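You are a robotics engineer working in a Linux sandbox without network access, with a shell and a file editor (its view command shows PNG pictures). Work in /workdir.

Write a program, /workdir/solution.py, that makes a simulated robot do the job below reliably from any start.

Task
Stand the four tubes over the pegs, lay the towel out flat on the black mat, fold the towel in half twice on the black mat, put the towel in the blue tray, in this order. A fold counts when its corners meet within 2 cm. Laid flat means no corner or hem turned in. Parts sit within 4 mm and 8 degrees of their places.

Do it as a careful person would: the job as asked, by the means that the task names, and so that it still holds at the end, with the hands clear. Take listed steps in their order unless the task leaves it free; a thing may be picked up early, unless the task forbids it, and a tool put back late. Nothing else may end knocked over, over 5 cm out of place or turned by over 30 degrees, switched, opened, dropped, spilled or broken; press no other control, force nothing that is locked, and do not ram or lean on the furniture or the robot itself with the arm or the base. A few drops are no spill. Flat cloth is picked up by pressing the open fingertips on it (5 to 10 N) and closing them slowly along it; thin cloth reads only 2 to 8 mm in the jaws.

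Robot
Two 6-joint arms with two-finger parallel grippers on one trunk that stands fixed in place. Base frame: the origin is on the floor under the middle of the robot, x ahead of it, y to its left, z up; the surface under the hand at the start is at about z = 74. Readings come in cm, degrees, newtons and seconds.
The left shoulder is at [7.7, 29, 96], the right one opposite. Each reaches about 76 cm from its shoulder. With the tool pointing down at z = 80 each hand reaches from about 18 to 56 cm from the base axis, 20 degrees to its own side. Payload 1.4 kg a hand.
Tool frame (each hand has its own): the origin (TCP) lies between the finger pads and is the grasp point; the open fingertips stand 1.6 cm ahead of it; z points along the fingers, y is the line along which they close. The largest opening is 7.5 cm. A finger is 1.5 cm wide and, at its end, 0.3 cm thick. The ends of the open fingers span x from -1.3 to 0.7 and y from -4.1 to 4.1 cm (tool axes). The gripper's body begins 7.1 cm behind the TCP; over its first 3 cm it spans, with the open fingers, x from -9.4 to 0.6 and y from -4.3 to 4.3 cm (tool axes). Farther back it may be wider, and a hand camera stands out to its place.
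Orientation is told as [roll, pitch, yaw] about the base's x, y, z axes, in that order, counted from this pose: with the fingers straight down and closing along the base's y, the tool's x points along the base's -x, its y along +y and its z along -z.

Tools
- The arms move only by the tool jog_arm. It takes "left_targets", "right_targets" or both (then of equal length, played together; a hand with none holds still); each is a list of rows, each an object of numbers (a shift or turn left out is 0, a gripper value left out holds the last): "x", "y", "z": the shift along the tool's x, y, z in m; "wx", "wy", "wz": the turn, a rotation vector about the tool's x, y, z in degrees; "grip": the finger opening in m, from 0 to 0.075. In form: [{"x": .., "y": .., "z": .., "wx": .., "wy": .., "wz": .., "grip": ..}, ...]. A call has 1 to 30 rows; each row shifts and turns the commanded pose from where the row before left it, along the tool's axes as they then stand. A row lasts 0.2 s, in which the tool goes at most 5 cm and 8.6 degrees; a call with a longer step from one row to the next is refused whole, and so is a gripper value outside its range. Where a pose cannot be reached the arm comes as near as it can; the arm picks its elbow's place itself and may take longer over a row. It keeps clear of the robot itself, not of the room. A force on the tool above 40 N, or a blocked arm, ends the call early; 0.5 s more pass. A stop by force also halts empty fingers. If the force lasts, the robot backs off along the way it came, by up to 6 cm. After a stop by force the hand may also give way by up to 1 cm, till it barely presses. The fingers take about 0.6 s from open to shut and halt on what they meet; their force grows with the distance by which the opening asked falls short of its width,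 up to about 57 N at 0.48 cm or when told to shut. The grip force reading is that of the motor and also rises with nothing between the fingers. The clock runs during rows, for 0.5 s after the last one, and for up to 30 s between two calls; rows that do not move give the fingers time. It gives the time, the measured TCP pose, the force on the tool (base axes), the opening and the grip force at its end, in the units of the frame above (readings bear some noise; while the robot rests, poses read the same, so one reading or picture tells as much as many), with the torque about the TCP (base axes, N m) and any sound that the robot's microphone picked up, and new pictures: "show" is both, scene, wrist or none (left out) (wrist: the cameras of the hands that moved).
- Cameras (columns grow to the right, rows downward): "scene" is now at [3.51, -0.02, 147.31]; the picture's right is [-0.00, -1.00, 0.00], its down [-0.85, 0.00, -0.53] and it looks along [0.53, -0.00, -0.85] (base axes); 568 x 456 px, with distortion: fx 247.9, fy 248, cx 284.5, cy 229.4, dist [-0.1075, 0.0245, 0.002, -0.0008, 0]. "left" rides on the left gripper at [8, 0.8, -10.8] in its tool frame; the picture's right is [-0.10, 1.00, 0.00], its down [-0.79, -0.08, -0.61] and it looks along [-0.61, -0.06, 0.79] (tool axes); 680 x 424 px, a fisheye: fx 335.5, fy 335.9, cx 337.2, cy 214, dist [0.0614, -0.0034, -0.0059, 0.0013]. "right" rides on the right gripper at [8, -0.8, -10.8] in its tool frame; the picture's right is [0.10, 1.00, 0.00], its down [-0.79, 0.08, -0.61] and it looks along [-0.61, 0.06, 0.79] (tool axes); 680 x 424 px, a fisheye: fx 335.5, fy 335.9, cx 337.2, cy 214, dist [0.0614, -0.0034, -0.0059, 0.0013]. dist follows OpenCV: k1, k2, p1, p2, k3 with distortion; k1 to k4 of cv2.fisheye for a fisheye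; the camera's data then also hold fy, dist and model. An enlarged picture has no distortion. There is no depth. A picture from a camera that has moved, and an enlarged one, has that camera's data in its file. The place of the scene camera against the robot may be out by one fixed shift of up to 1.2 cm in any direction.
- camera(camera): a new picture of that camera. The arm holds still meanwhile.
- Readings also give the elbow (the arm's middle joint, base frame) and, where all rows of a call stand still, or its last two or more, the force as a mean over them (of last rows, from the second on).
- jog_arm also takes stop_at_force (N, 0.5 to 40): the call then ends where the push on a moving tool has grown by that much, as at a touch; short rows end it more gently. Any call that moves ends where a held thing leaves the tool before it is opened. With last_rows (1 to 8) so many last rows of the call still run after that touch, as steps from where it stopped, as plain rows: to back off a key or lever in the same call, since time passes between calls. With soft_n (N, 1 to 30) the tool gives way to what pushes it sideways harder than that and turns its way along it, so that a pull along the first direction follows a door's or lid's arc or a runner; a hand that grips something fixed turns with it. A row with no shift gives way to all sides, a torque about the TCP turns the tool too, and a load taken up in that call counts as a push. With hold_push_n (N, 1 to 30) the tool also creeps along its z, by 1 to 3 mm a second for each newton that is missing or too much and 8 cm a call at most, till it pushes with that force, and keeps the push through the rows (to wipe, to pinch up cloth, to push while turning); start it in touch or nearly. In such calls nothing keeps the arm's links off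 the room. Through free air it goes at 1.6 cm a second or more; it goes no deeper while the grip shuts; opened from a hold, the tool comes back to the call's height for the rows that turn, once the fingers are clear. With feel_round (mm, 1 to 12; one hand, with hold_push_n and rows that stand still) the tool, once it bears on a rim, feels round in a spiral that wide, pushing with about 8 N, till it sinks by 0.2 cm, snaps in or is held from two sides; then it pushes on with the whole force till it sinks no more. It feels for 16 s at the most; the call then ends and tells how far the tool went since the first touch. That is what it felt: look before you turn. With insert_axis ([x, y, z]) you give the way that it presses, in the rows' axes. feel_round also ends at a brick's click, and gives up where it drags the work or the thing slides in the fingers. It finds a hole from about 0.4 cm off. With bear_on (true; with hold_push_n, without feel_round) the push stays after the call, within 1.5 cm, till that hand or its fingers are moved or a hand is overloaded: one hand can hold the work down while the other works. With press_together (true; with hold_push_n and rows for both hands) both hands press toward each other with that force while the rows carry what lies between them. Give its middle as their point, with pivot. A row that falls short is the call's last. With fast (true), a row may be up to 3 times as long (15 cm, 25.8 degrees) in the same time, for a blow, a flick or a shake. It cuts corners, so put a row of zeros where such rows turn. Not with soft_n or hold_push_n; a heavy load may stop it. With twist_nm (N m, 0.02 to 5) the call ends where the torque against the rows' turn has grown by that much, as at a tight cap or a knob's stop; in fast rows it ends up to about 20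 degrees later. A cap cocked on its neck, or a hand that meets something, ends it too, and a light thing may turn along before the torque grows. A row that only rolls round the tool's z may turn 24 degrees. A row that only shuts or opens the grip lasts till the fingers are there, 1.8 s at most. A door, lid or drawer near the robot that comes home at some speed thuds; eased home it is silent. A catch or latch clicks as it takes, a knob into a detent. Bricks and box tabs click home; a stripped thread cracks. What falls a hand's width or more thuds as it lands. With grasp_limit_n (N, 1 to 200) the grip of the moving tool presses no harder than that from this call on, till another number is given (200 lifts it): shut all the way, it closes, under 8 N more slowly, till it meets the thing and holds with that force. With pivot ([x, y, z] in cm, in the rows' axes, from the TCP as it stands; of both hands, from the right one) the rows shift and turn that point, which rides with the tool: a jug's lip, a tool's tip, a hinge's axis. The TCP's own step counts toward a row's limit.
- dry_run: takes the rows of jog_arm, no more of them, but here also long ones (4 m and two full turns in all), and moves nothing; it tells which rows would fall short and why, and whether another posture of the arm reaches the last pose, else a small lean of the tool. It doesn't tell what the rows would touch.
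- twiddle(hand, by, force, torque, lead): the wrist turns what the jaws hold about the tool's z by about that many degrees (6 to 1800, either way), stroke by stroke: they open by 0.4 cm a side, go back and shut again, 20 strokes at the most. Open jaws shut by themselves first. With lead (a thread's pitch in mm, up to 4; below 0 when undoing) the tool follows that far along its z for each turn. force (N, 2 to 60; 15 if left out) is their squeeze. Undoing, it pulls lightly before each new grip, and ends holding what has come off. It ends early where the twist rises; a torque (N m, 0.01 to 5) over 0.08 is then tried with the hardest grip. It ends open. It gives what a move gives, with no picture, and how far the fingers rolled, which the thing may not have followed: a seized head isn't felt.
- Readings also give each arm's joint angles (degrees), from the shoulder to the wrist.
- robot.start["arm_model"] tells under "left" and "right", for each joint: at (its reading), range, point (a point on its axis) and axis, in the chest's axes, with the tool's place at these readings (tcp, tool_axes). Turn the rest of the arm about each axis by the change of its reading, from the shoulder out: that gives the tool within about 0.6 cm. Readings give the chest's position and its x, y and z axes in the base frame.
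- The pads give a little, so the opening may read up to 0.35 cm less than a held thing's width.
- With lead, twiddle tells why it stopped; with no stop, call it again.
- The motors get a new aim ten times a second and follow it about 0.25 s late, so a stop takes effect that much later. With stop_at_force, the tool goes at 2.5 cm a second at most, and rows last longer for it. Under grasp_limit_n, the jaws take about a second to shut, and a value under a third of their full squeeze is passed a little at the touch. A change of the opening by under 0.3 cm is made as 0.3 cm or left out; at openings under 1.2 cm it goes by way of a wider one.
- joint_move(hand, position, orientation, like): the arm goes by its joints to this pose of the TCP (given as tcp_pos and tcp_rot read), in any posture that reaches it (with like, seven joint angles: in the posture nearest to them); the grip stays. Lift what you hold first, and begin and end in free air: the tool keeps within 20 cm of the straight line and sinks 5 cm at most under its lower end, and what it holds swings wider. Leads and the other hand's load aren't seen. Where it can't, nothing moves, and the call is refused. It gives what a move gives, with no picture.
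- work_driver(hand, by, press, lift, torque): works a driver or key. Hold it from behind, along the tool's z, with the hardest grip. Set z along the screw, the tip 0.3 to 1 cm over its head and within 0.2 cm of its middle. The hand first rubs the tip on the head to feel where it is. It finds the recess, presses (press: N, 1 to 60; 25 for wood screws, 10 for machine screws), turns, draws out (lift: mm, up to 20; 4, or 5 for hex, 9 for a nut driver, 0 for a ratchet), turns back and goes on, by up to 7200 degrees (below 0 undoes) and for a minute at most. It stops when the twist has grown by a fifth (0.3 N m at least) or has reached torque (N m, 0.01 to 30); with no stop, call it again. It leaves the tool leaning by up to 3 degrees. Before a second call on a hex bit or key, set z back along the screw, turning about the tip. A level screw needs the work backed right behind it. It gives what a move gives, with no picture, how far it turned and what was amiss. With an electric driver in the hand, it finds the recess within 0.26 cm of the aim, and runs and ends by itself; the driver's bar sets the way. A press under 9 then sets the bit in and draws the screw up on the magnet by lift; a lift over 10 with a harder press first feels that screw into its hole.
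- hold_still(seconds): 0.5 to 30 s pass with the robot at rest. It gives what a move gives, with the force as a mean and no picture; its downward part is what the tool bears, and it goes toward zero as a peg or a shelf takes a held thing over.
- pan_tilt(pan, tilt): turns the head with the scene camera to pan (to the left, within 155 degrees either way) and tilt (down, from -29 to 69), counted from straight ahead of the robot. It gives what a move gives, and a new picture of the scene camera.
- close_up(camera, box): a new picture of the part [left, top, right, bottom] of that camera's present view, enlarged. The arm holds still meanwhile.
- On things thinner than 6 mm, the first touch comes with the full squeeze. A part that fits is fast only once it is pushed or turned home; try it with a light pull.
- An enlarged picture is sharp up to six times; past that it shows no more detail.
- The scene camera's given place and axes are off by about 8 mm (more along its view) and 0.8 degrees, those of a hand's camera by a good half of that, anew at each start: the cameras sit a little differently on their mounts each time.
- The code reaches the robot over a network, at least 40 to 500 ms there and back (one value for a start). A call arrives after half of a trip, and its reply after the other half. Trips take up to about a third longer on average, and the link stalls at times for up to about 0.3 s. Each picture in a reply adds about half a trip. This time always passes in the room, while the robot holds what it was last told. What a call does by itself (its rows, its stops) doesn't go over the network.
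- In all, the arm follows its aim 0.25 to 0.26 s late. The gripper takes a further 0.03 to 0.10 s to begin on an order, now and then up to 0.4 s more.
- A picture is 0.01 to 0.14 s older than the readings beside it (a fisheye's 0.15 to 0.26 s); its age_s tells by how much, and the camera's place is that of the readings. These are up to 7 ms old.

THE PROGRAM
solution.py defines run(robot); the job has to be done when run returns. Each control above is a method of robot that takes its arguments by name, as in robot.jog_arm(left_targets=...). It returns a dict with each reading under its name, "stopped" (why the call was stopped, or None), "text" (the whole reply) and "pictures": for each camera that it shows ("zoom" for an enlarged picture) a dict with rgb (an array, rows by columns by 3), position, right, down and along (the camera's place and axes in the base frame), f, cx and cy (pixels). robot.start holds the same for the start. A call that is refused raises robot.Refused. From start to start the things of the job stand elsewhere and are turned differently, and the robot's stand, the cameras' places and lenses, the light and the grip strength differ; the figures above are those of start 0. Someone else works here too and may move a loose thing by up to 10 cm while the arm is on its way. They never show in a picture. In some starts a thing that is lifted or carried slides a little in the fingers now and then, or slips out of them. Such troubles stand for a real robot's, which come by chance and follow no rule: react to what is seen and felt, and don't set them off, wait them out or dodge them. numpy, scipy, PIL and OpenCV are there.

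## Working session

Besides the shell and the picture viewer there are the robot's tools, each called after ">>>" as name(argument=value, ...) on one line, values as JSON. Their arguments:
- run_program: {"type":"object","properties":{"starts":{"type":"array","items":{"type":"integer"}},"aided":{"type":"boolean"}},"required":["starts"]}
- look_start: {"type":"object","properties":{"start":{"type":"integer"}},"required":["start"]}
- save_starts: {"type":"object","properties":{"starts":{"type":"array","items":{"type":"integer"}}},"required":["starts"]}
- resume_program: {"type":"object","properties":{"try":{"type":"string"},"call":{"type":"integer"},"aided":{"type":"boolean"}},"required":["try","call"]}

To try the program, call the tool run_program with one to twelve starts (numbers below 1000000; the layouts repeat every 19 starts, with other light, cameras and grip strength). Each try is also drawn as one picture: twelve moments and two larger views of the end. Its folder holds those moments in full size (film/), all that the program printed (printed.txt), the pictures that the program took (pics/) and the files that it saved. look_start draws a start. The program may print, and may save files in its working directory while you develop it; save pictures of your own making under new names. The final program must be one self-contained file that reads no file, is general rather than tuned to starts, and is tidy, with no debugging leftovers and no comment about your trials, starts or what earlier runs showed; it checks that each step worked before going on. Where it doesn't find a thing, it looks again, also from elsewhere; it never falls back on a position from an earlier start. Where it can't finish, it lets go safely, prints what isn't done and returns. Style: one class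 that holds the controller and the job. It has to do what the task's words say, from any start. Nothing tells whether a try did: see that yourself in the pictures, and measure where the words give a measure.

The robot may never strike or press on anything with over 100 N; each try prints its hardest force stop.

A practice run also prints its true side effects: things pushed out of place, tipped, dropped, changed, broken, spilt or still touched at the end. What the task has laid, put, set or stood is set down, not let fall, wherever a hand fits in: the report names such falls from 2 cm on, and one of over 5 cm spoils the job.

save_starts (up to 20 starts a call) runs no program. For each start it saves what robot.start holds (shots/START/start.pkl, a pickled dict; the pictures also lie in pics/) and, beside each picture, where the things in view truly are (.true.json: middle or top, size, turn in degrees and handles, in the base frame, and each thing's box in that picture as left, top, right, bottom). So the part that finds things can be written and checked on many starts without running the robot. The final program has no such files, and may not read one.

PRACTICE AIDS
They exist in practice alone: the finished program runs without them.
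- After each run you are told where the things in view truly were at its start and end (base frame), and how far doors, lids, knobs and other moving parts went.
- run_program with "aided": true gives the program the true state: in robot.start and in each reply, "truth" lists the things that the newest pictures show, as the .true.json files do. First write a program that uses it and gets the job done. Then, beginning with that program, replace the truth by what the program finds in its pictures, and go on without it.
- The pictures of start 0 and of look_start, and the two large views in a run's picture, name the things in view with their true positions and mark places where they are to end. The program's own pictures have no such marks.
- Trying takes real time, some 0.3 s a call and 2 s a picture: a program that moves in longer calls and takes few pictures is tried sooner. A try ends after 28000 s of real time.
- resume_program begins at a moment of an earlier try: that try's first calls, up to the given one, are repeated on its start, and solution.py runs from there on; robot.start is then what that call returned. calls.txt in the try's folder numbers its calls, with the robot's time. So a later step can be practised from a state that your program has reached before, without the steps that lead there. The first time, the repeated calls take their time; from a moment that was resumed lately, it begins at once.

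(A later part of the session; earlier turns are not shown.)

```bash
cd /workdir; cat src/g_cloth_see.py src/h_cloth.py
```

```text
    # ------------------------------------------------------------ seeing the towel

    def plan_view(self, view, middle, half, z=MAT_Z):
        """A picture laid onto the level z as seen from above: rows along x, columns along y."""
        x, y = (middle[i] + np.arange(-half[i], half[i], CELL) for i in (0, 1))
        grid = np.stack([*np.meshgrid(x, y, indexing="ij"), np.full((len(x), len(y)), z)], -1)
        rgb = cv2.remap(view["rgb"], self.project(view, grid).astype(np.float32), None, cv2.INTER_CUBIC)
        return rgb, grid

    def cloth(self, rgb, dark):
        """Where a picture in which the mat is that dark shows the towel's white or red, and how red it is."""
        light, over_red, over_blue = self.tints(rgb, 0.8)
        pale = (light > 1.8 * dark) & (over_red + over_blue < 0.22) & (over_blue > -0.2) & (over_red < 0.12)
        red = (over_red < -0.15) & (over_blue < 0.25) & (light * np.exp(-over_red) > 1.4 * dark)
        cloth = ndimage.binary_fill_holes(ndimage.binary_closing(ndimage.binary_opening(pale | red), iterations=2))
        white = np.percentile(-over_red[cloth], 30) if cloth.any() else 0
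        return cloth, np.where(cloth, -over_red - white, 0)

    @staticmethod
    def sample(plan, image, points):
        """The values that an image of a plan view has at points."""
        cells = (np.asarray(points)[..., :2] - plan["grid"][0, 0, :2]) / CELL
        return ndimage.map_coordinates(image, np.moveaxis(cells, -1, 0), order=1, output=float)

    def towel_plan(self, view, middle, half, z):
        """The towel, lying at about the height z, as seen from above."""
        rgb, grid = self.plan_view(view, middle, half, z)
        cloth, red = self.cloth(rgb, np.percentile(rgb[50:-50, 50:-50, 1], 20) + 4)
        for x, y, *_ in self.obstacles:
            cloth &= self.length(grid[..., :2] - [x, y]) > 5.5
        cloth = self.largest(cloth)
        inside = CELL * (ndimage.distance_transform_edt(cloth) - ndimage.distance_transform_edt(~cloth))
        return dict(rgb=rgb, grid=grid, cloth=cloth, red=red * cloth, inside=inside, area=cloth.sum() * CELL ** 2)

    def crossings(self, plan):
        """The crossings of the red stripes: each one's point and the headings of its two stripes."""
        red = ndimage.gaussian_filter(plan["red"], 0.15 / CELL)
        peaks = (red == ndimage.maximum_filter(red, round(1.5 / CELL))) & (red > 0.45)
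        headings = np.arange(0, 180, 3)
        arms = np.r_[-1.5:-0.6:0.2, 0.7:1.6:0.2][:, None, None] * self.level(headings)
        square = np.abs(np.abs(headings[:, None] - headings) - 90)
        found = []
        for point in plan["grid"][peaks]:
            stripe = np.minimum(self.sample(plan, plan["red"], point + arms), 0.3).mean(0)
            pair = np.argmax(np.where(square < 35, stripe[:, None] + stripe - 2e-5 * square ** 2, -1))
            found.append((point, headings[list(divmod(pair, len(headings)))]))
        return found

    def corners(self, plan):
        """The towel's corners that lie open on the mat, told from the ends of folds by their stripes.

        Each has its tip, the directions of its two edges, a doubt, and how much of the tip is missing.
        """
        steps = np.arange(0, 5, 0.05)
        found = []
        for point, headings in self.crossings(plan):
            for signs in itertools.product((1, -1), repeat=2):
                edges = self.level(headings) * np.array(signs)[:, None]
                outside = self.sample(plan, plan["inside"], point - steps[:, None, None] * edges) < 0
                hems = np.where(outside.any(0), steps[outside.argmax(0)], 9)
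                tip = point - hems @ edges
                rim = self.sample(plan, plan["inside"], tip + np.arange(1, 6)[:, None, None] * edges)
                missing = -self.sample(plan, plan["inside"], [tip])[0]
                doubt = (3 * np.abs(hems - np.clip(hems, *HEM)).sum() + 2 * max(3.6 - hems.sum(), 0)
                         + 2 * abs(edges[0] @ edges[1]) + 3 * np.minimum(np.abs(rim), 1).mean() + max(missing, 0))
                if doubt < 3:
                    found.append(dict(tip=tip, edges=edges[np.argsort(hems)], doubt=doubt, missing=missing, hems=np.sort(hems)))
        found.sort(key=lambda corner: corner["doubt"])
        return [corner for i, corner in enumerate(found)
                if all(self.length(corner["tip"] - better["tip"]) > 2 for better in found[:i])]

    def farthest(self, plan, direction):
        """The towel's farthest point in a direction, told like a corner."""
        points = plan["grid"][plan["cloth"]]
        tip = points[np.argmax(points @ direction)]
        inward = self.heading(points[self.length(points - tip) < 3.5].mean(0) - tip)
        return dict(tip=tip, edges=self.level(inward + np.array([45, -45])), doubt=4, missing=0)

    def tips(self, plan):
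        """The open corners, and the other points that stick out."""
        found = list(plan["corners"])
        for direction in self.level(np.arange(0, 360, 45)):
            tip = self.farthest(plan, direction)
            if all(self.length(tip["tip"] - known["tip"]) > 4 for known in found):
                found.append(tip)
        return found

    def see_towel(self, z=MAT_Z + 0.3):
        """A new look at the mat and the table beyond it: their plan view, with the towel's open corners."""
        middle, half = self.mat[:2] + [3, 0], self.mat[3:] + [6, 2.5]
        view = self.close_look(self.overview, [*middle, z] + np.stack(self.every((-1, 1), (-1, 1), [0]), -1) * [*half, 0])
        plan = self.towel_plan(view, middle, half, z)
        return dict(plan, corners=self.corners(plan))

    def flat(self, plan, leeway):
        """The corners (near left and right, far left and right) if the towel lies flat and square on the mat."""
        whole = [corner["tip"] for corner in plan["corners"] if corner["missing"] < 0.8 + 0.6 * leeway]
        if len(whole) != 4 or plan["area"] < (1.004 - 0.015 * leeway) * TOWEL[0] * TOWEL[1]:
            return None
        near, far = np.split(np.array(sorted(whole, key=lambda tip: tip[0])), 2)
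        corners = np.r_[near[np.argsort(-near[:, 1])], far[np.argsort(-far[:, 1])]] * [1, 1, 0] + MAT_Z * UP
        on_mat = np.all(np.abs((corners[:, :2] - self.mat[:2]) @ self.about(2, self.mat[2])[:2, :2]) < self.mat[3:] - 0.3)
        handy = corners[0, 1] - corners[1, 1] > 0.95 * TOWEL[0] and near[:, 0].min() > 26.5
        return corners if on_mat and handy else None

    def find_heap(self):
        """The middle of the heaped towel, known by its red stripes."""
        middle, half = np.array([50, self.mat[1] + 4, TABLE_Z + 2.5]), np.array([32, 45, 0])
        for shift in (0, 12, -12):
            view = self.close_look(self.overview, middle + np.stack(self.every((-1, 1), (-1, 1), [0]), -1) * half)
            rgb, grid = self.plan_view(view, middle, half, middle[2])
            stripes = ndimage.binary_opening(self.cloth(rgb, GREY)[1] > 0.2) & (grid[..., 1] < self.wall)
            patch = self.largest(ndimage.distance_transform_edt(~stripes) < 2.5 / CELL) & stripes
            if patch.sum() * CELL ** 2 > 5:
                return np.median(grid[patch], axis=0)
            self.sweep({hand: (self.parked(hand)[0] + [6, shift - 12, 0], self.parked(hand)[1]) for hand in HANDS})
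            self.call("hold_still", seconds=0.5)
        raise Unfinished("the towel was not found")

    # ---------------------------------------------------------- handling the towel

    def hold(self, hand, spot, inward, offs=(0, -10, 10), opening=3.5, other=None, edges=None):
        """How to pinch the cloth at its edge: one fingertip lands just inward of a spot, the other beside the cloth.

        offs are the turns that the pinch may have.  edges, at a corner, are the directions of
        the edge that is to be stretched between the hands and of the other one.
        """
        off, flip, lean = self.every(offs, (90, -90), range(-30, 61, 10))
        heading = self.heading(inward) + off
        inward = self.level(heading)
        dips = Rotation.from_rotvec(1.5 * np.cross(inward, UP), degrees=True).as_matrix()
        frames = dips @ self.axes(heading + flip, lean)
        tips = np.r_[spot[:2], MAT_Z] + (1.3 - opening / 2) * inward
        cost = 0.3 * np.abs(lean) + 0.4 * np.abs(off) - 5 * self.level(heading + flip) @ self.level(self.bearing(hand, spot))
        if edges is not None:
            cost += 30 * (frames[..., 0] @ (edges[0] - edges[1]) > 0)
        i, room = self.best(hand, [tips, tips + 7 * UP], frames, cost, other)
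        tab = None if edges is None else edges @ self.turn(90 * np.cross(inward[i], UP)) @ frames[i]
        return dict(tip=tips[i], frame=frames[i], room=room, opening=opening, inward=inward[i], tab=tab)

    def corner_hold(self, hand, corner, toward=None, other=None, bite=1.3):
        """How to pinch a corner; toward is the direction of its edge to the other hand, if that is known."""
        edges = corner["edges"]
        spot, opening = corner["tip"] + bite * edges.sum(0), bite + 2.7
        if toward is None:
            return self.hold(hand, spot, edges.sum(0), range(-45, 46, 15), opening, other)
        edges = edges[np.argsort(-edges @ toward)]
        return self.hold(hand, spot, edges[1], np.arange(0, 91, 15) * np.cross(edges[1], edges[0])[2], opening, other, edges)

    def pinch(self, holds):
        """Press the open fingertips down, close them slowly and lift a little; True if all hands then hold cloth."""
        def above(height):
            return {hand: self.at_tip(hold["tip"] + height * UP, hold["frame"]) for hand, hold in holds.items()}

        self.sweep(above(7), grip=max(hold["opening"] for hold in holds.values()))
        self.glide({hand: [pose] for hand, pose in above(1.2).items()}, step=2.5)
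        self.settle(*holds, within=0.25, tries=3)
        self.glide({hand: [pose] for hand, pose in above(0).items()}, step=0.7)
        self.follow({hand: [self.goal[hand]] for hand in holds}, press=10)
        self.squeeze(holds, 7.5)
        self.grip(dict.fromkeys(holds, 0))
        self.squeeze(holds, 200)
        self.tabs.update({hand: hold["tab"] for hand, hold in holds.items()})
        self.glide({hand: [self.at_tip(self.tip(hand) + 2 * UP, hold["frame"])] for hand, hold in holds.items()}, step=1.5)
        return all(map(self.holding, holds))

    def holding(self, hand):
        return hand in self.tabs and 0.05 < self.now[hand + "_width"] < 2.4

    def lead_tips(self, ways, step=3.5):
        """Lead fingertips through points with axes near to wanted ones (hand: list of both)."""
        at = {hand: self.aim(hand) for hand in ways}
        poses = {hand: [] for hand in ways}
        for stage in zip(*ways.values()):
            at = {hand: self.at_tip(tip, at[hand][1]) for hand, (tip, _) in zip(ways, stage)}
            for hand, (tip, frame) in zip(ways, stage):
                at[hand] = self.easy(hand, tip, frame, at[hand][1], at.get(OTHER[hand]))
                poses[hand].append(at[hand])
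        self.glide(poses, step)

    def let_go(self, outward, low=0.4):
        """Open the fingers a little and stroke the pinched edges flat, outward (hand: direction) and that low; park."""
        self.grip(dict.fromkeys(outward, 1.5))
        ways = {}
        for hand, out in outward.items():
            start, frame = np.r_[self.tip(hand)[:2], MAT_Z], self.aim(hand)[1]
            strokes = ((0.7, low + 0.3), (1.8, low), (3.5, low), (4, 3), (2.5, 10))
            ways[hand] = [(start + far * out + height * UP, frame) for far, height in strokes]
            self.tabs.pop(hand, None)
        self.lead_tips({hand: way[:-1] for hand, way in ways.items()}, step=1)
        self.lead_tips({hand: way[-1:] for hand, way in ways.items()})
        self.park(*outward)

    def put_down(self):
        """After a mishap: lower what is still held onto the mat, let go of it and park."""
        for hand in sorted(HANDS, key=self.holding):
            if self.holding(hand) and self.tip(hand)[2] > MAT_Z + 4:
                with contextlib.suppress(Blocked):
                    self.carry({held: [[*self.mat[:2], MAT_Z + 2.5] + 12 * SIDE[held] * LEFT]
                                for held in filter(self.holding, HANDS)}, 0)
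            self.tabs.pop(hand, None)
            with contextlib.suppress(Blocked):
                self.grip({hand: 3.5})
                self.lead_tips({hand: [(np.maximum(self.tip(hand), [27, -99, MAT_Z + 12]), self.aim(hand)[1])]}, step=2)
            with contextlib.suppress(Blocked):
                self.park(hand)

    # --------------------------------------------------------- spreading the towel

    def carry(self, ways, tilts, yaw=0.0, step=3.5):
        """Lead the fingertips through points (hand: list), the cloth leaving the jaws tilted that far toward a yaw."""
        def axes(hand, tilt):
            tab = self.tabs[hand]
            if tab is None:
                tab = np.array([[0.87, 0, 0.5], [-0.5, 0, 0.87]]) * [-1, 1, 1]
            sheet = np.array([-SIDE[hand] * LEFT, -UP]) @ (self.about(2, yaw) @ self.about(1, -tilt)).T
            return Rotation.align_vectors(sheet, tab)[0].as_matrix()

        self.lead_tips({hand: [(tip, axes(hand, tilt)) for tip, tilt in zip(tips, np.broadcast_to(tilts, len(tips)))]
                        for hand, tips in ways.items()}, step)

    def span(self):
        return self.length(self.tip("left") - self.tip("right"))

    def abreast(self, middles, width, yaw=0.0):
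        """Ways for both hands, that far apart, about a way of the middle between them."""
        return {hand: np.array(middles) + SIDE[hand] * width / 2 * self.level(yaw + 90) for hand in HANDS}

    def home(self):
        """Where the middle of the spread towel's near edge belongs: on the mat, and in good reach."""
        return np.array([np.clip(43.5, self.mat[0] - 2.5, self.mat[0] + 2.7) - TOWEL[1] / 2,
                         np.clip(2, self.mat[1] - 2, self.mat[1] + 2), MAT_Z])

    def hang(self):
        """Lift the cloth that both hands hold clear of the mat and stretch it; gives the length between them."""
        width = np.clip(self.span() - 3, 17, 27)
        top = np.array([52, self.home()[1], MAT_Z + TOWEL[0] + 4])
        self.carry({hand: [self.tip(hand) + 14 * UP, way[0]] for hand, way in self.abreast([top], width).items()}, (0, 20))
        while width - self.span() < 1.2 and width < 44 and all(map(self.holding, HANDS)):
            width += 2
            self.carry(self.abreast([top], width), 20, step=1)
        return self.span()

    def lay(self, width):
        """Fling the cloth that hangs from both hands onto the mat, toward the robot, and let go.

        Held by a short edge it is laid askew, which brings a long edge into reach.
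        """
        near, depth, yaw = self.home() + AHEAD, TOWEL[1], 0
        if width < 27:
            near, depth, yaw = np.array([34, self.mat[1] - 6, MAT_Z]), TOWEL[0] - 2, 25
        away = self.level(yaw)
        self.carry(self.abreast([near + (depth + 3) * away + (depth + 4) * UP], width, yaw), 20, yaw)
        self.call("hold_still", seconds=0.5)
        way = near + np.outer([0.9, 0.62, 0.32, 0.05], (depth + 3) * away) + np.outer([1.03, 0.75, 0.38, 0.11], depth * UP)
        self.carry(self.abreast(way, width, yaw), 30, yaw, FLING)
        self.carry(self.abreast([near + 1.5 * UP], width, yaw), 40, yaw, 1.5)
        self.let_go(dict.fromkeys(HANDS, -away))

    def trail(self, hand):
        """Let the cloth hang from one hand, fling it onto the mat toward that hand's side, and let go."""
        way = np.array([[0, -12, 38], [0, -9, 35], [0, 0, 26], [0, 10, 16], [0, 16, 7], [0, 18, 2]]) * [1, SIDE[hand], 1]
        way = way + [min(self.mat[0] + 2, 45), self.mat[1], MAT_Z]
        self.tabs[hand] = None
        self.carry({hand: [np.r_[self.tip(hand)[:2], way[0, 2] - 6], way[0]]}, 30)
        self.call("hold_still", seconds=0.5)
        self.carry({hand: way[1:-1]}, 30, step=FLING)
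        self.carry({hand: way[-1:]}, 10, step=1.5)
        self.let_go({hand: SIDE[hand] * LEFT}, low=1.0)

    def fetch_towel(self):
        """Grip the heaped towel wherever it lies, deeper till the fingers hold some of it, and trail it onto the mat."""
        spot = self.find_heap() + [-2, 0, 0] + self.dice.uniform(-2, 2, 3) * [1, 1, 0]
        hand = "left" if spot[1] > 0 else "right"
        heading, lean = self.every(self.bearing(hand, spot) + np.array([0, -20, 20]), range(0, 61, 10))
        frames, spot[2] = self.axes(heading, lean), TABLE_Z + 0.8
        frame = frames[self.best(hand, [spot, spot + 10 * UP], frames, 0.3 * lean + 0.1 * np.abs(heading - heading[0]))[0]]
        self.sweep({hand: self.at_tip(spot + 11 * UP, frame)}, grip=2.5)
        self.tabs[hand] = None
        for height in (1.6, 0.8, 0):
            self.move(hand, self.at_tip(spot + (height + 2.5) * UP, frame), step=2, grip=2.5)
            self.settle(hand)
            self.move(hand, self.at_tip(spot + height * UP, frame), step=1.5)
            self.grip({hand: 0})
            if self.now[hand + "_width"] > 0.13:
                break
        self.move(hand, self.at_tip(spot + 11 * UP, frame))
        if not self.holding(hand):
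            raise Blocked("the fingers got no hold of the towel")
        self.trail(hand)

    def pair(self, plan, bite):
        """Holds for both hands at the two tips that promise most: best the ends of a long edge."""
        pairs = []
        for left, right in itertools.permutations(self.tips(plan), 2):
            apart, toward = self.length(right["tip"] - left["tip"]), self.unit(right["tip"] - left["tip"])
            edge = min((left["edges"] @ toward).max(), (-right["edges"] @ toward).max()) > 0.87
            long = TOWEL[0] - 5 < apart < TOWEL[0] + 1.5
            cost = (left["doubt"] + right["doubt"] - 2 * edge - long * (1 + 3 * edge) + 0.3 * max(22 - apart, 0)
                    + toward[1] - 0.03 * (left["tip"][0] + right["tip"][0]) + self.dice.uniform(0, 1))
            if apart > 15 and toward[1] < 0.3:
                pairs.append((cost, left, right, toward if edge else None))
        for _, left, right, toward in sorted(pairs, key=lambda pair: pair[0]):
            first = self.corner_hold("left", left, toward, bite=bite)
            second = self.corner_hold("right", right, None if toward is None else -toward,
                                      self.at_tip(first["tip"], first["frame"]), bite)
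            if min(first["room"], second["room"]) > 0.5:
                return {"left": first, "right": second}
        return None

    def lay_anew(self, plan, misses):
        """Pick the towel up by two tips and lay it down again; True if both hands held it.

        misses tells how often in a row that has failed.
        """
        holds = self.pair(plan, 1.3 + 0.4 * (misses % 3)) if plan["area"] > 150 and misses < 4 else None
        if holds is None:
            self.fetch_towel()
            return True
        if self.pinch(holds):
            width = self.hang()
            if all(map(self.holding, HANDS)):
                self.lay(width - 0.3)
                return True
        elif misses < 2 or not any(map(self.holding, HANDS)):
            self.let_go({hand: -hold["inward"] for hand, hold in holds.items()}, low=0.6)
            return False
        for hand in filter(self.holding, HANDS):
            self.tabs.pop(OTHER[hand])
            self.grip({OTHER[hand]: 3.5})
            self.move(OTHER[hand], (self.aim(OTHER[hand])[0] + 5 * UP, self.aim(OTHER[hand])[1]))
            self.park(OTHER[hand])
            self.trail(hand)
            return True
        raise Blocked("the towel slipped out of the fingers")

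    def spread_towel(self):
        """Lay the towel anew till it is seen to lie flat on the mat; gives its corners."""
        misses = 0
        for passes in range(PASSES):
            plan = self.see_towel()
            corners = self.flat(plan, passes / PASSES)
            if corners is not None:
                return corners
            try:
                misses = 0 if self.lay_anew(plan, misses) else misses + 1
            except Blocked as trouble:
                print("while spreading the towel:", trouble)
                self.put_down()
                misses += 1
        raise Unfinished("the towel would not lie flat")

    # ----------------------------------------------------------- folding the towel

    def pin(self, hand, spot, other):
        """Hold the cloth down at a spot with the shut fingers, clear of the other hand's pose."""
        heading, lean = self.every(self.bearing(hand, spot) + np.arange(-60, 61, 20), range(0, 41, 10))
        frames, cost = self.axes(heading, lean), 0.3 * np.abs(lean - 20) + 0.1 * np.abs(heading - heading.mean())
        frame = frames[self.best(hand, [spot, spot + 8 * UP], frames, cost, other)[0]]
        self.sweep({hand: self.at_tip(spot + 7 * UP, frame)}, grip=0)
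        self.move(hand, self.at_tip(spot + 2 * UP, frame))
        self.move(hand, self.at_tip(spot + 0.2 * UP, frame), step=0.8)
        self.follow({hand: [self.goal[hand]]}, press=12)

    def unpin(self, hand):
        p, frame = self.aim(hand)
        self.move(hand, (p + 2 * UP, frame), (p + 9 * UP, frame))
        self.park(hand)

    def fold_over(self, holds, ends, tilt, low):
        """Lead the held edges in an arch to end points (hand: point), tilting the fingers back that far; let go."""
        ways = {}
        for hand, hold in holds.items():
            way = ends[hand] - hold["tip"]
            ways[hand] = [(hold["tip"] + part * way + max(height * self.length(way), low + 0.5) * UP,
                           self.turn(tilted * tilt * np.cross(UP, self.unit(way))) @ hold["frame"])
                          for part, height, tilted in FOLD]
        self.lead_tips(ways, step=2)
        self.settle(*holds)
        if not all(map(self.holding, holds)):
            raise Blocked("the towel slipped out of the fingers")
        self.let_go({hand: self.unit(ends[hand] - hold["tip"]) for hand, hold in holds.items()}, low)

    def fold_first(self, corners):
        """Fold the far edge onto the near one, with a hand at each corner."""
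        near, far = corners[:2], corners[2:]
        toward, along = self.unit((near - far).sum(0)), self.unit(far[1] - far[0])
        holds = {hand: self.hold(hand, corner + 1.2 * toward + 1.5 * SIDE[hand] * along, toward)
                 for hand, corner in zip(HANDS, far)}
        if not self.pinch(holds):
            self.let_go(dict.fromkeys(HANDS, -toward))
            return False
        apart = self.length(holds["left"]["tip"] - holds["right"]["tip"]) * self.unit(near[0] - near[1])
        self.fold_over(holds, {hand: near.mean(0) + SIDE[hand] * apart / 2 - 1.8 * toward for hand in HANDS}, 30, 0.8)
        return True

    def fold_second(self, left, right):
        """Fold the left end onto the right one, given the corners at both."""
        along = self.unit(right - left)
        ahead = np.cross(UP, along)
        hold = self.hold("left", left + 4 * ahead + 1.9 * along, along, opening=4.2)
        self.pin("right", left + 0.7 * (right - left) + 6 * ahead, self.at_tip(hold["tip"], hold["frame"]))
        held = self.pinch({"left": hold})
        self.unpin("right")
        if not held:
            self.let_go({"left": -along}, low=0.8)
            return False
        self.fold_over({"left": hold}, {"left": right + 4 * ahead - 2.8 * along}, 10, 1.1)
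        return True
```

```bash
cd /workdir; cat src/d_cam.py; cat dev/mixin.py; cat dev/build.sh dev/t28.py dev/off.py
```

```text
    # ------------------------------------------------------------------- cameras

    def look(self, camera, box=None):
        """A new picture, whole or of a box, with the camera's calibrated place."""
        if box is None:
            picture = self.call("camera", camera=camera)["pictures"][camera]
        else:
            picture = self.call("close_up", camera=camera, box=[int(v) for v in box])["pictures"]["zoom"]
        told = (np.array(picture["position"]), np.column_stack([picture[k] for k in ("right", "down", "along")]))
        view = dict(picture, camera=camera, told=told, joints=None if camera == "scene" else self.joints(camera))
        view["place"] = self.camera_place(view, self.scene_error if camera == "scene" else self.arm_error[camera])
        if camera not in self.gains:
            self.gains[camera] = GREY / self.own_grey(view)
        gains = self.gains[camera]
        view["rgb"] = np.minimum(picture["rgb"] * gains, 255 * gains.min()).astype(np.float32)  # glare stays white
        return view

    def own_grey(self, view):
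        """The colour that dark grey has in a whole picture: the robot's plate, or for a hand's camera the mat."""
        a, b, _, d = PLATE_TOP if view["camera"] == "scene" else self.mat_corners()
        u, v = self.every(*[np.linspace(0.15, 0.85, 30)] * 2)
        pixels = self.project(view, a + np.outer(u, b - a) + np.outer(v, d - a)).astype(int)
        columns, rows = pixels[((pixels >= 0) & (pixels < view["rgb"].shape[1::-1])).all(1)].T
        colours = cv2.blur(view["rgb"].astype(np.float32), (5, 5))[rows, columns] + 1
        return np.median(colours / colours[:, 1:2], axis=0) * np.median(colours[:, 1])

    def camera_place(self, view, error):
        p, frame = view["told"]
        if view["camera"] != "scene":
            read, read_frame = self.chain(view["camera"], view["joints"])[0]
            true, true_frame = self.true_pose(view["camera"], view["joints"], error)
            shift = true_frame @ read_frame.T
            p, frame = true + shift @ (p - read), shift @ frame
        return p + frame @ error[-6:-3], frame @ self.turn(error[-3:])

    @staticmethod
    def project(view, points):
        """Pixels of points."""
        local = (np.asarray(points, float) - view["place"][0]) @ view["place"][1]
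        x, y, z = np.moveaxis(local, -1, 0)
        k, model = view.get("dist"), view.get("model")
        if model == "fisheye":
            r = np.hypot(x, y) + 1e-9
            angle = np.arctan2(r, z)
            scale = angle * np.polyval([*k[::-1], 1], angle ** 2) / r
            x, y = x * scale, y * scale
        else:
            x, y = x / np.maximum(z, 1e-3), y / np.maximum(z, 1e-3)
        if model == "radial":
            r2 = x * x + y * y
            scale = np.polyval([k[4], k[1], k[0], 1], r2)
            x, y = (x * scale + 2 * k[2] * x * y + k[3] * (r2 + 2 * x * x),
                    y * scale + k[2] * (r2 + 2 * y * y) + 2 * k[3] * x * y)
        return np.stack([view["cx"] + view["f"] * x, view["cy"] + view.get("fy", view["f"]) * y], -1)

    def rays(self, view, pixels):
        """Directions of pixels, in the camera's own axes."""
        flat = np.asarray(pixels, float).reshape(-1, 1, 2)
        matrix = np.array([[view["f"], 0, view["cx"]], [0, view.get("fy", view["f"]), view["cy"]], [0, 0, 1.0]])
        undo = cv2.fisheye.undistortPoints if view.get("model") == "fisheye" else cv2.undistortPoints
        xy = undo(flat, matrix, np.array(view.get("dist", np.zeros(5)), float)).reshape(np.shape(pixels))
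        return self.unit(np.concatenate([xy, np.ones_like(xy[..., :1])], -1))

    def at_height(self, view, pixels, z):
        """The points at the height z that pixels show."""
        p, frame = view["place"]
        d = self.rays(view, pixels) @ frame.T
        return p + d * ((z - p[2]) / np.minimum(d[..., 2], -1e-3))[..., None]

    def close_look(self, view, points):
        """An enlarged picture, from the camera of a whole view, that takes in the points."""
        height, width = view["rgb"].shape[:2]
        pixels = self.project(view, points)
        middle = (pixels.min(0) + pixels.max(0)) / 2
        half = np.maximum(np.ptp(pixels, axis=0) / 2, 30)
        low, high = np.maximum(middle - half, 0), np.minimum(middle + half, [width, height])
        return self.look(view["camera"], [*low, *high])

    @staticmethod
    def tints(rgb, blur=1.0):
        """Brightness, and the log ratios of green to red and of green to blue."""
        r, g, b = np.moveaxis(cv2.GaussianBlur(np.maximum(rgb, 0), (0, 0), blur) + 4, -1, 0)
        return g, np.log(g / r), np.log(g / b)

    def table_and_grey(self, rgb):
        light, over_red, over_blue = self.tints(rgb)
        green = over_red + over_blue
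        table = (green > 0.24) & (over_red > 0.1) & (over_blue > 0.02)
        grey = (np.abs(green) < 0.16) & (np.abs(over_red - over_blue) < 0.3) & (light < 2.1 * GREY)
        return ndimage.binary_opening(table), ndimage.binary_opening(grey)

    def table_top(self, view):
        """Where a picture shows the table's green, and all that lies within its outline."""
        table = self.largest(self.table_and_grey(view["rgb"])[0])
        within = np.zeros(table.shape, np.uint8)
        if table.any():
            cv2.fillConvexPoly(within, cv2.convexHull(np.argwhere(table)[:, ::-1].copy()), 1)
        return table, within > 0

    # --------------------------------------------------------------- calibration

    def mat_corners(self, mat=None, grow=0.0):
        x, y, yaw, depth, width = self.mat if mat is None else mat
        signs = np.array([[1, -1, 0], [1, 1, 0], [-1, 1, 0], [-1, -1, 0]])
        return [x, y, MAT_Z] + (signs * [depth + grow, width + grow, 0]) @ self.turn([0, 0, yaw]).T

    def find_mat(self, view):
        """The mat is the largest dark patch that the table's green surrounds."""
        dark = self.table_and_grey(view["rgb"])[1] & self.table_top(view)[1]
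        patch = self.largest(ndimage.binary_opening(dark, iterations=4))
        if patch.sum() < 2000:
            return None
        points = self.at_height(view, np.argwhere(patch)[:, ::-1], MAT_Z)[:, :2].astype(np.float32)
        (x, y), size, yaw = cv2.minAreaRect(points)
        quarters = int(round(yaw / 90))
        return np.array([x, y, yaw - 90 * quarters, *np.roll(size, quarters) / 2])

    @staticmethod
    def largest(mask):
        labels, count = ndimage.label(mask)
        return labels == 1 + np.argmax(np.bincount(labels.ravel())[1:]) if count else mask

    def mat_edges(self, view):
        """Rays to the mat's edges in a picture, as a list of (edge's number, rays)."""
        table, grey = self.table_and_grey(view["rgb"])
        green = self.tints(view["rgb"])[0]
        slope = np.stack([cv2.Sobel(green, cv2.CV_32F, 1, 0), cv2.Sobel(green, cv2.CV_32F, 0, 1)], -1) / 8
        steep = np.linalg.norm(slope, axis=-1)
        usable = np.pad(np.ones(np.subtract(steep.shape, 14), np.uint8), 7)
        if view.get("model") == "fisheye":
            cv2.fillPoly(usable, [OWN_HAND], 0)
        rows, columns = np.nonzero(usable & (steep > 2))
        across = np.round(5 * self.unit(slope[rows, columns])).astype(int)
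        between = table[rows + across[:, 1], columns + across[:, 0]] & grey[rows - across[:, 1], columns - across[:, 0]]
        rows, columns = rows[between], columns[between]
        if len(rows) < 50:
            return []
        pixels, out, here = np.c_[columns, rows], self.unit(slope[rows, columns]), steep[rows, columns]
        before, after = (ndimage.map_coordinates(steep, (pixels + s * out).T[::-1], order=1) for s in (-1, 1))
        crest = (here > before) & (here >= after)
        pixels = (pixels + out * (0.5 * (before - after) / (before - 2 * here + after - 1e-6))[:, None])[crest]
        rays, outer = self.rays(view, pixels), self.rays(view, pixels + out[crest])
        corners = (self.mat_corners() - view["place"][0]) @ view["place"][1]
        inward = self.unit(np.cross(np.roll(corners, -1, 0), corners))
        within = (rays @ inward.T > -0.17).all(1)
        found, dice = [], np.random.default_rng(0)
        for edge, normal in enumerate(inward):
            mine = rays[within & (np.abs(rays @ normal) < 0.17) & (self.unit(outer - rays) @ normal < -0.85)]
            if len(mine) < 40:
                continue
            planes = self.unit(np.cross(*mine[dice.integers(len(mine), size=(2, 150))]))
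            hits = (np.abs(planes @ mine.T) * view["f"] < 0.7) & (np.abs(planes @ normal) > 0.98)[:, None]
            mine = mine[hits[hits.sum(1).argmax()]]
            if len(mine) >= 40:
                _, along, plane = np.linalg.svd(mine, full_matrices=False)[2]
                ends = mine[np.argsort(mine @ along)[[len(mine) // 8, -len(mine) // 8]]]
                found.append((edge, ends - np.outer(ends @ plane, plane)))
        return found

    def sight_mat(self, view):
        edges = self.mat_edges(view)
        self.sightings.append(({k: view[k] for k in ("camera", "told", "joints")}, edges))
        return len(edges)

    def adjust(self):
        """Fit the mat and the errors of arms and cameras to all sightings of the mat's edges."""
        size = len(ARM_DOUBT)
        doubt = np.r_[ARM_DOUBT, ARM_DOUBT, SCENE_DOUBT]

        def split(x):
            return {"left": x[:size], "right": x[size:2 * size], "scene": x[2 * size:-5]}, x[-5:]

        def misses(x):
            errors, mat = split(x)
            corners, out = self.mat_corners(mat), []
            for view, edges in self.sightings:
                p, frame = self.camera_place(view, errors[view["camera"]])
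                sides = np.roll(corners, -1, 0) - corners
                facing = np.cross(sides, p - corners)[:, 2:] < 0  # there the mat's foot is seen
                normals = self.unit(np.cross(corners - facing * UP * (MAT_Z - TABLE_Z) - p, sides)) @ frame
                noise = 0.0005 if view["camera"] == "scene" else 0.004
                out += [rays @ normals[edge] / noise for edge, rays in edges]
            out = np.concatenate(out)
            return np.r_[out / (1 + (out / 3) ** 2) ** 0.25, x[:-5] / doubt, (mat - self.mat) / 5]

        start = np.r_[self.arm_error["left"], self.arm_error["right"], self.scene_error, self.mat]
        errors, self.mat = split(least_squares(misses, start, method="lm", ftol=1e-4).x)
        self.scene_error = errors.pop("scene")
        self.arm_error = errors

    def calibrate(self):
        """Show the mat to every camera from several postures and fit the robot's errors to it."""
        for hand in HANDS:
            self.take_over(hand, self.joints_for(hand, self.parked(hand)))
        for pan in (0, 10, -10):
            self.call("pan_tilt", pan=pan, tilt=58)
            self.call("hold_still", seconds=0.5)
            self.overview = self.look("scene")
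            self.mat = self.find_mat(self.overview)
            if self.mat is not None:
                break
        else:
            raise Unfinished("the mat was not found")
        self.sight_mat(self.close_look(self.overview, self.mat_corners(grow=3)))
        for hand, side in zip(HANDS, (1, -1)):
            for dx, dy, z, heading, lean, tip in CALIBRATION:
                p = np.array([max(self.mat[0] + dx, 24), self.mat[1] + side * dy, TABLE_Z + z])
                pose = p, self.axes(-side * heading, lean, -side * tip)
                if self.room(hand, pose) > 0.7:
                    with contextlib.suppress(Blocked):
                        self.sweep({hand: pose}, grip=7.5)
                        self.call("hold_still", seconds=0.5)
                        self.sight_mat(self.look(hand))
            self.park(hand)
        self.adjust()
        self.overview["place"] = self.camera_place(self.overview, self.scene_error)
        green = np.argwhere(self.table_top(self.overview)[0])[:, ::-1]
        self.wall = np.percentile(self.at_height(self.overview, green, TABLE_Z)[:, 1], 99.8)


import pickle, time, sys, os
np.set_printoptions(precision=2, suppress=True, linewidth=200)
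class Dev(Job):
    def __init__(self, robot):
        super().__init__(robot); self.calls = 0; self.t0 = time.time(); self.logf = open('log.txt', 'w'); self.tag = ''
        os.makedirs('v', exist_ok=True)
    def log(self, *a):
        print(f"[{self.calls} t={self.now.get('t')} rt={time.time()-self.t0:.0f}]", *a, file=self.logf, flush=True)
    def call(self, tool, **kw):
        r = super().call(tool, **kw); self.calls += 1
        known = ('left_', 'right_', 'chest', 'head pan', 'left joints', 'right joints')
        odd = {k: v for k, v in r.items() if not k.startswith(known) and k not in ('t', 'text', 'pictures', 'truth', 'taken', 'stops so far') and v}
        if odd: self.log('ODD', tool, odd)
        return r
    def look(self, camera, box=None):
        v = super().look(camera, box)
        d = {k: x for k, x in v.items() if k != 'rgb'}; d['truth'] = self.now.get('truth'); d['mat'] = self.mat; d['gain'] = self.gains[camera]
        d['hands'] = {h: self.pose(h) for h in HANDS}; d['widths'] = {h: self.now.get(h + '_width') for h in HANDS}
        name = f'v/{self.calls:04d}_{camera}' + ('' if box is None else '_z')
        pickle.dump(d, open(name + '.pkl', 'wb')); cv2.imwrite(name + '.png', np.round(v['rgb'] / d['gain'])[:, :, ::-1].astype(np.uint8)); self.last = v['name'] = name
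        return v
    def say(self, h, tag=''):
        p, R = self.pose(h); g, G = self.aim(h)
        self.log(tag, h, 'tip', self.tip(h), 'err', p - g, 'z', R[:, 2], 'x', R[:, 0], 'F', np.array(self.now[h + '_contact_force']), 'w', self.now[h + '_width'], 'g', self.now[h + '_gripper_force'])
    def save(self, name):
        d = {k: v for k, v in self.__dict__.items() if k not in ('robot', 'logf', 't0', 'nudges')}
        pickle.dump(d, open(f'state_{name}.pkl', 'wb')); self.log('SAVED', name)
    def restore(self, run, name):
        self.__dict__.update(pickle.load(open(f'/workdir/runs/{run}/state_{name}.pkl', 'rb')))
        self.now.update(self.robot.start)
        if isinstance(self.obstacles, dict): self.obstacles = list(self.obstacles.values())
    def truth(self, name):
        return [t for t in (self.now.get('truth') or []) if t['name'] == name]
    def cal(self, p):
        T = np.array(self.mat_true)
        return (np.asarray(p, float) - T) @ self.turn([0, 0, self.mat[2]]).T + [self.mat[0], self.mat[1], MAT_Z]
    def corners_true(self):
        t = self.truth('towel')
        if self.truth('black mat'): self.mat_true = self.truth('black mat')[0]['top']
        return (self.cal(t[0]['own_corners']), t[0]['lies_open']) if t else (None, None)
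    def note(self, tag):
        c, o = self.corners_true()
        self.log('shot', self.last, tag, '[[]]' if c is None else c.round(1).tolist(), o or 0, None if c is None else np.linalg.norm(c - np.roll(c, -1, 0), axis=1))
    def shot(self, pts, tag):
        v = self.close_look(self.overview, pts); self.note(tag); return v
    def see_towel(self, tag=None):
        plan = super().see_towel(); self.note(tag or self.tag or 'see')
        self.log('corners', [(c['tip'][:2].round(1).tolist(), round(c['doubt'], 1), round(c['missing'], 1)) for c in plan['corners']])
        return plan
    def pinch(self, holds, **kw):
        ok = super().pinch(holds, **kw)
        for h in holds: self.say(h, f'PINCH {ok} room {holds[h]["room"]:.1f} at {holds[h]["tip"]}')
        return ok
    def mark(self, tag, top=None, *a):
        self.log('MARK', tag, *a, *([(self.tip(h) - H['tip']) @ np.c_[H['inward'], UP] for h, H in top.items()] if tag == 'shut' else []))
        if tag == 'shut' and getattr(self, 'wrist', 0):
            for h in top: self.look(h, [240, 110, 440, 235])
        if tag == 'hung': self.shot(top + np.array([[0, 22, 6], [0, -22, 6], [-4, -22, -29], [-4, 22, -29]]), 'hung')
    @property
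    def no(self): return int(os.getcwd().split('start')[-1])
    @property
    def run_no(self): return int(os.getcwd().split('/')[-1][:3])
    def true_scene(self):
        self.look('scene'); self.corners_true(); self.see_tubes()
    def see_tubes(self):
        b = super().see_tubes(); self.log('BENCH', b['covered'], len(b['pegs']), [t[:2].round(1).tolist() for t in b['tubes']]); return b
    def move_tube(self, hand, tube, peg, height, A, B):
        self.log('PLAN', tube, peg, height, 'lean', round(np.degrees(np.arcsin(-A[2, 0]))), 'heads', [round(float(self.heading(F[:, 1]) - 90)) for F in (A, B)], 'rooms', self.room(hand, (tube + height * UP, A)).round(1), self.room(hand, (peg + height * UP, B)).round(1))
        super().move_tube(hand, tube, peg, height, A, B)
    def review_tube(self, hand, view):
        a = self.tube; super().review_tube(hand, view); self.log('REVIEW', a[0], self.tube[0] - a[0], self.tube[1] - a[1], 'foot', self.held_tube(hand)[0], 'err', self.pose(hand)[0] - self.aim(hand)[0])
    def fit_peg(self, view, foot, *a):
        g = super().fit_peg(view, foot, *a)
        if a: self.log('PEG', g if g is None else g - foot)
        return g
    def fit_tube(self, view, foot, axis=UP, doubt=(1, 1, .01, .01, .01)):
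        g = super().fit_tube(view, foot, axis, doubt)
        if doubt[2] == 0.5: self.log('TUBE', g and (g[0] - foot, g[2]))
        return g
def run(robot):
    j = Dev(robot)
    try: main(j)
    except Exception as e:
        import traceback; j.log('CRASH', traceback.format_exc()); print('CRASH', repr(e)[:80])
#!/bin/bash
# usage: build.sh experiment.py
cd /workdir; cat src/*.py dev/mixin.py $1 > solution.py; python3 -m py_compile solution.py; rm -rf __pycache__
import sys; sys.path.insert(0,'dev'); from off import *
ims=[]
for d in sorted(glob.glob('runs/055_*')):
    j=job(d[5:]); j.obstacles=[]; f=sorted(glob.glob(d+'/v/*scene_z.png'))[2]; v=view(f); j.close_look=lambda *a:v; j.overview=None
    t=[t for t in v['truth'] if t['name']=='towel'][0]; c=j.find_heap(); T=np.array(j.mat_true); cal=(np.array(t['centre'])-T)@j.turn([0,0,j.mat[2]]).T+[*j.mat[:2],MAT_Z]; print(d,c-cal)
    im=bgr(v); cv2.circle(im,ip(j.project(v,c)),4,(255,0,0),2); ims.append(im)
mont('pics/m.png',5,360,ims)
import sys,glob,json,os,pickle; sys.path.insert(0,'/workdir/dev'); os.chdir('/workdir')
from mont import mont
exec(''.join(open(f).read() for f in sorted(glob.glob('src/*.py'))))
np.set_printoptions(precision=2, suppress=True, linewidth=200)
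class R_: start={}
def job(run=None,name='cal'):
    j=Job(R_())
    if run: j.__dict__.update(pickle.load(open(f'runs/{run}/state_{name}.pkl','rb')))
    return j
def view(f):
    f=f[:-4] if f.endswith(('.png','.pkl')) else f
    v=pickle.load(open(f+'.pkl','rb')); v['rgb']=cv2.imread(f+'.png')[:,:,::-1].copy(); v['name']=f
    if 'gain' not in v:
        o=sorted(glob.glob(os.path.dirname(f)+'/*_'+v['camera']+'.png'))
        if o:
            w=pickle.load(open(o[0][:-4]+'.pkl','rb')); w['rgb']=cv2.imread(o[0])[:,:,::-1]; v['gain']=GREY/job().own_grey(w)
        else: v['gain']=GREY/np.median(v['rgb'][v['rgb'].max(-1)<110],0)
    v['rgb']=(v['rgb']*v['gain']).astype(np.float32); return v
def truth(i):
    d={}
    for c in ['scene','left','right']:
        for o in json.load(open(f'/workdir/shots/{i%19}/pics/000_{c}.true.json'))['things']:
            o=dict(o);o.pop('box',None); d[json.dumps(o)]=o
    T={}
    for o in d.values(): T.setdefault(o['name'],[]).append(o)
    return T
def bgr(v): return np.clip(v['rgb'][:,:,::-1],0,255).astype(np.uint8).copy()
def draw_plan(plan,corners=(),true=None,text=''):
    im=bgr(plan)[::-1,::-1].copy(); H,W=im.shape[:2]; P=lambda p: ip((W-1-(p[1]-plan['grid'][0,0,1])/CELL,H-1-(p[0]-plan['grid'][0,0,0])/CELL))
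    cv2.drawContours(im,cv2.findContours(plan['cloth'][::-1,::-1].astype(np.uint8),cv2.RETR_LIST,cv2.CHAIN_APPROX_NONE)[0],-1,(0,160,0),1)
    for p in ([] if true is None else true): cv2.circle(im,P(p),4,(255,0,0),1)
    for c in corners:
        cv2.line(im,P(c['tip']),P(c['tip']+5*c['edges'][0]),(0,255,255),2); cv2.line(im,P(c['tip']),P(c['tip']+2.5*c['edges'][1]),(255,255,0),2)
        cv2.putText(im,f"{c['doubt']:.1f}/{c['missing']:.1f}",tuple(np.add(P(c['tip']),(-30,-6)).tolist()),0,0.5,(255,0,255),1)
    cv2.putText(im,text,(3,14),0,0.5,(0,255,255),1); return im
def ip(p): return tuple(int(round(float(x))) for x in p)
```

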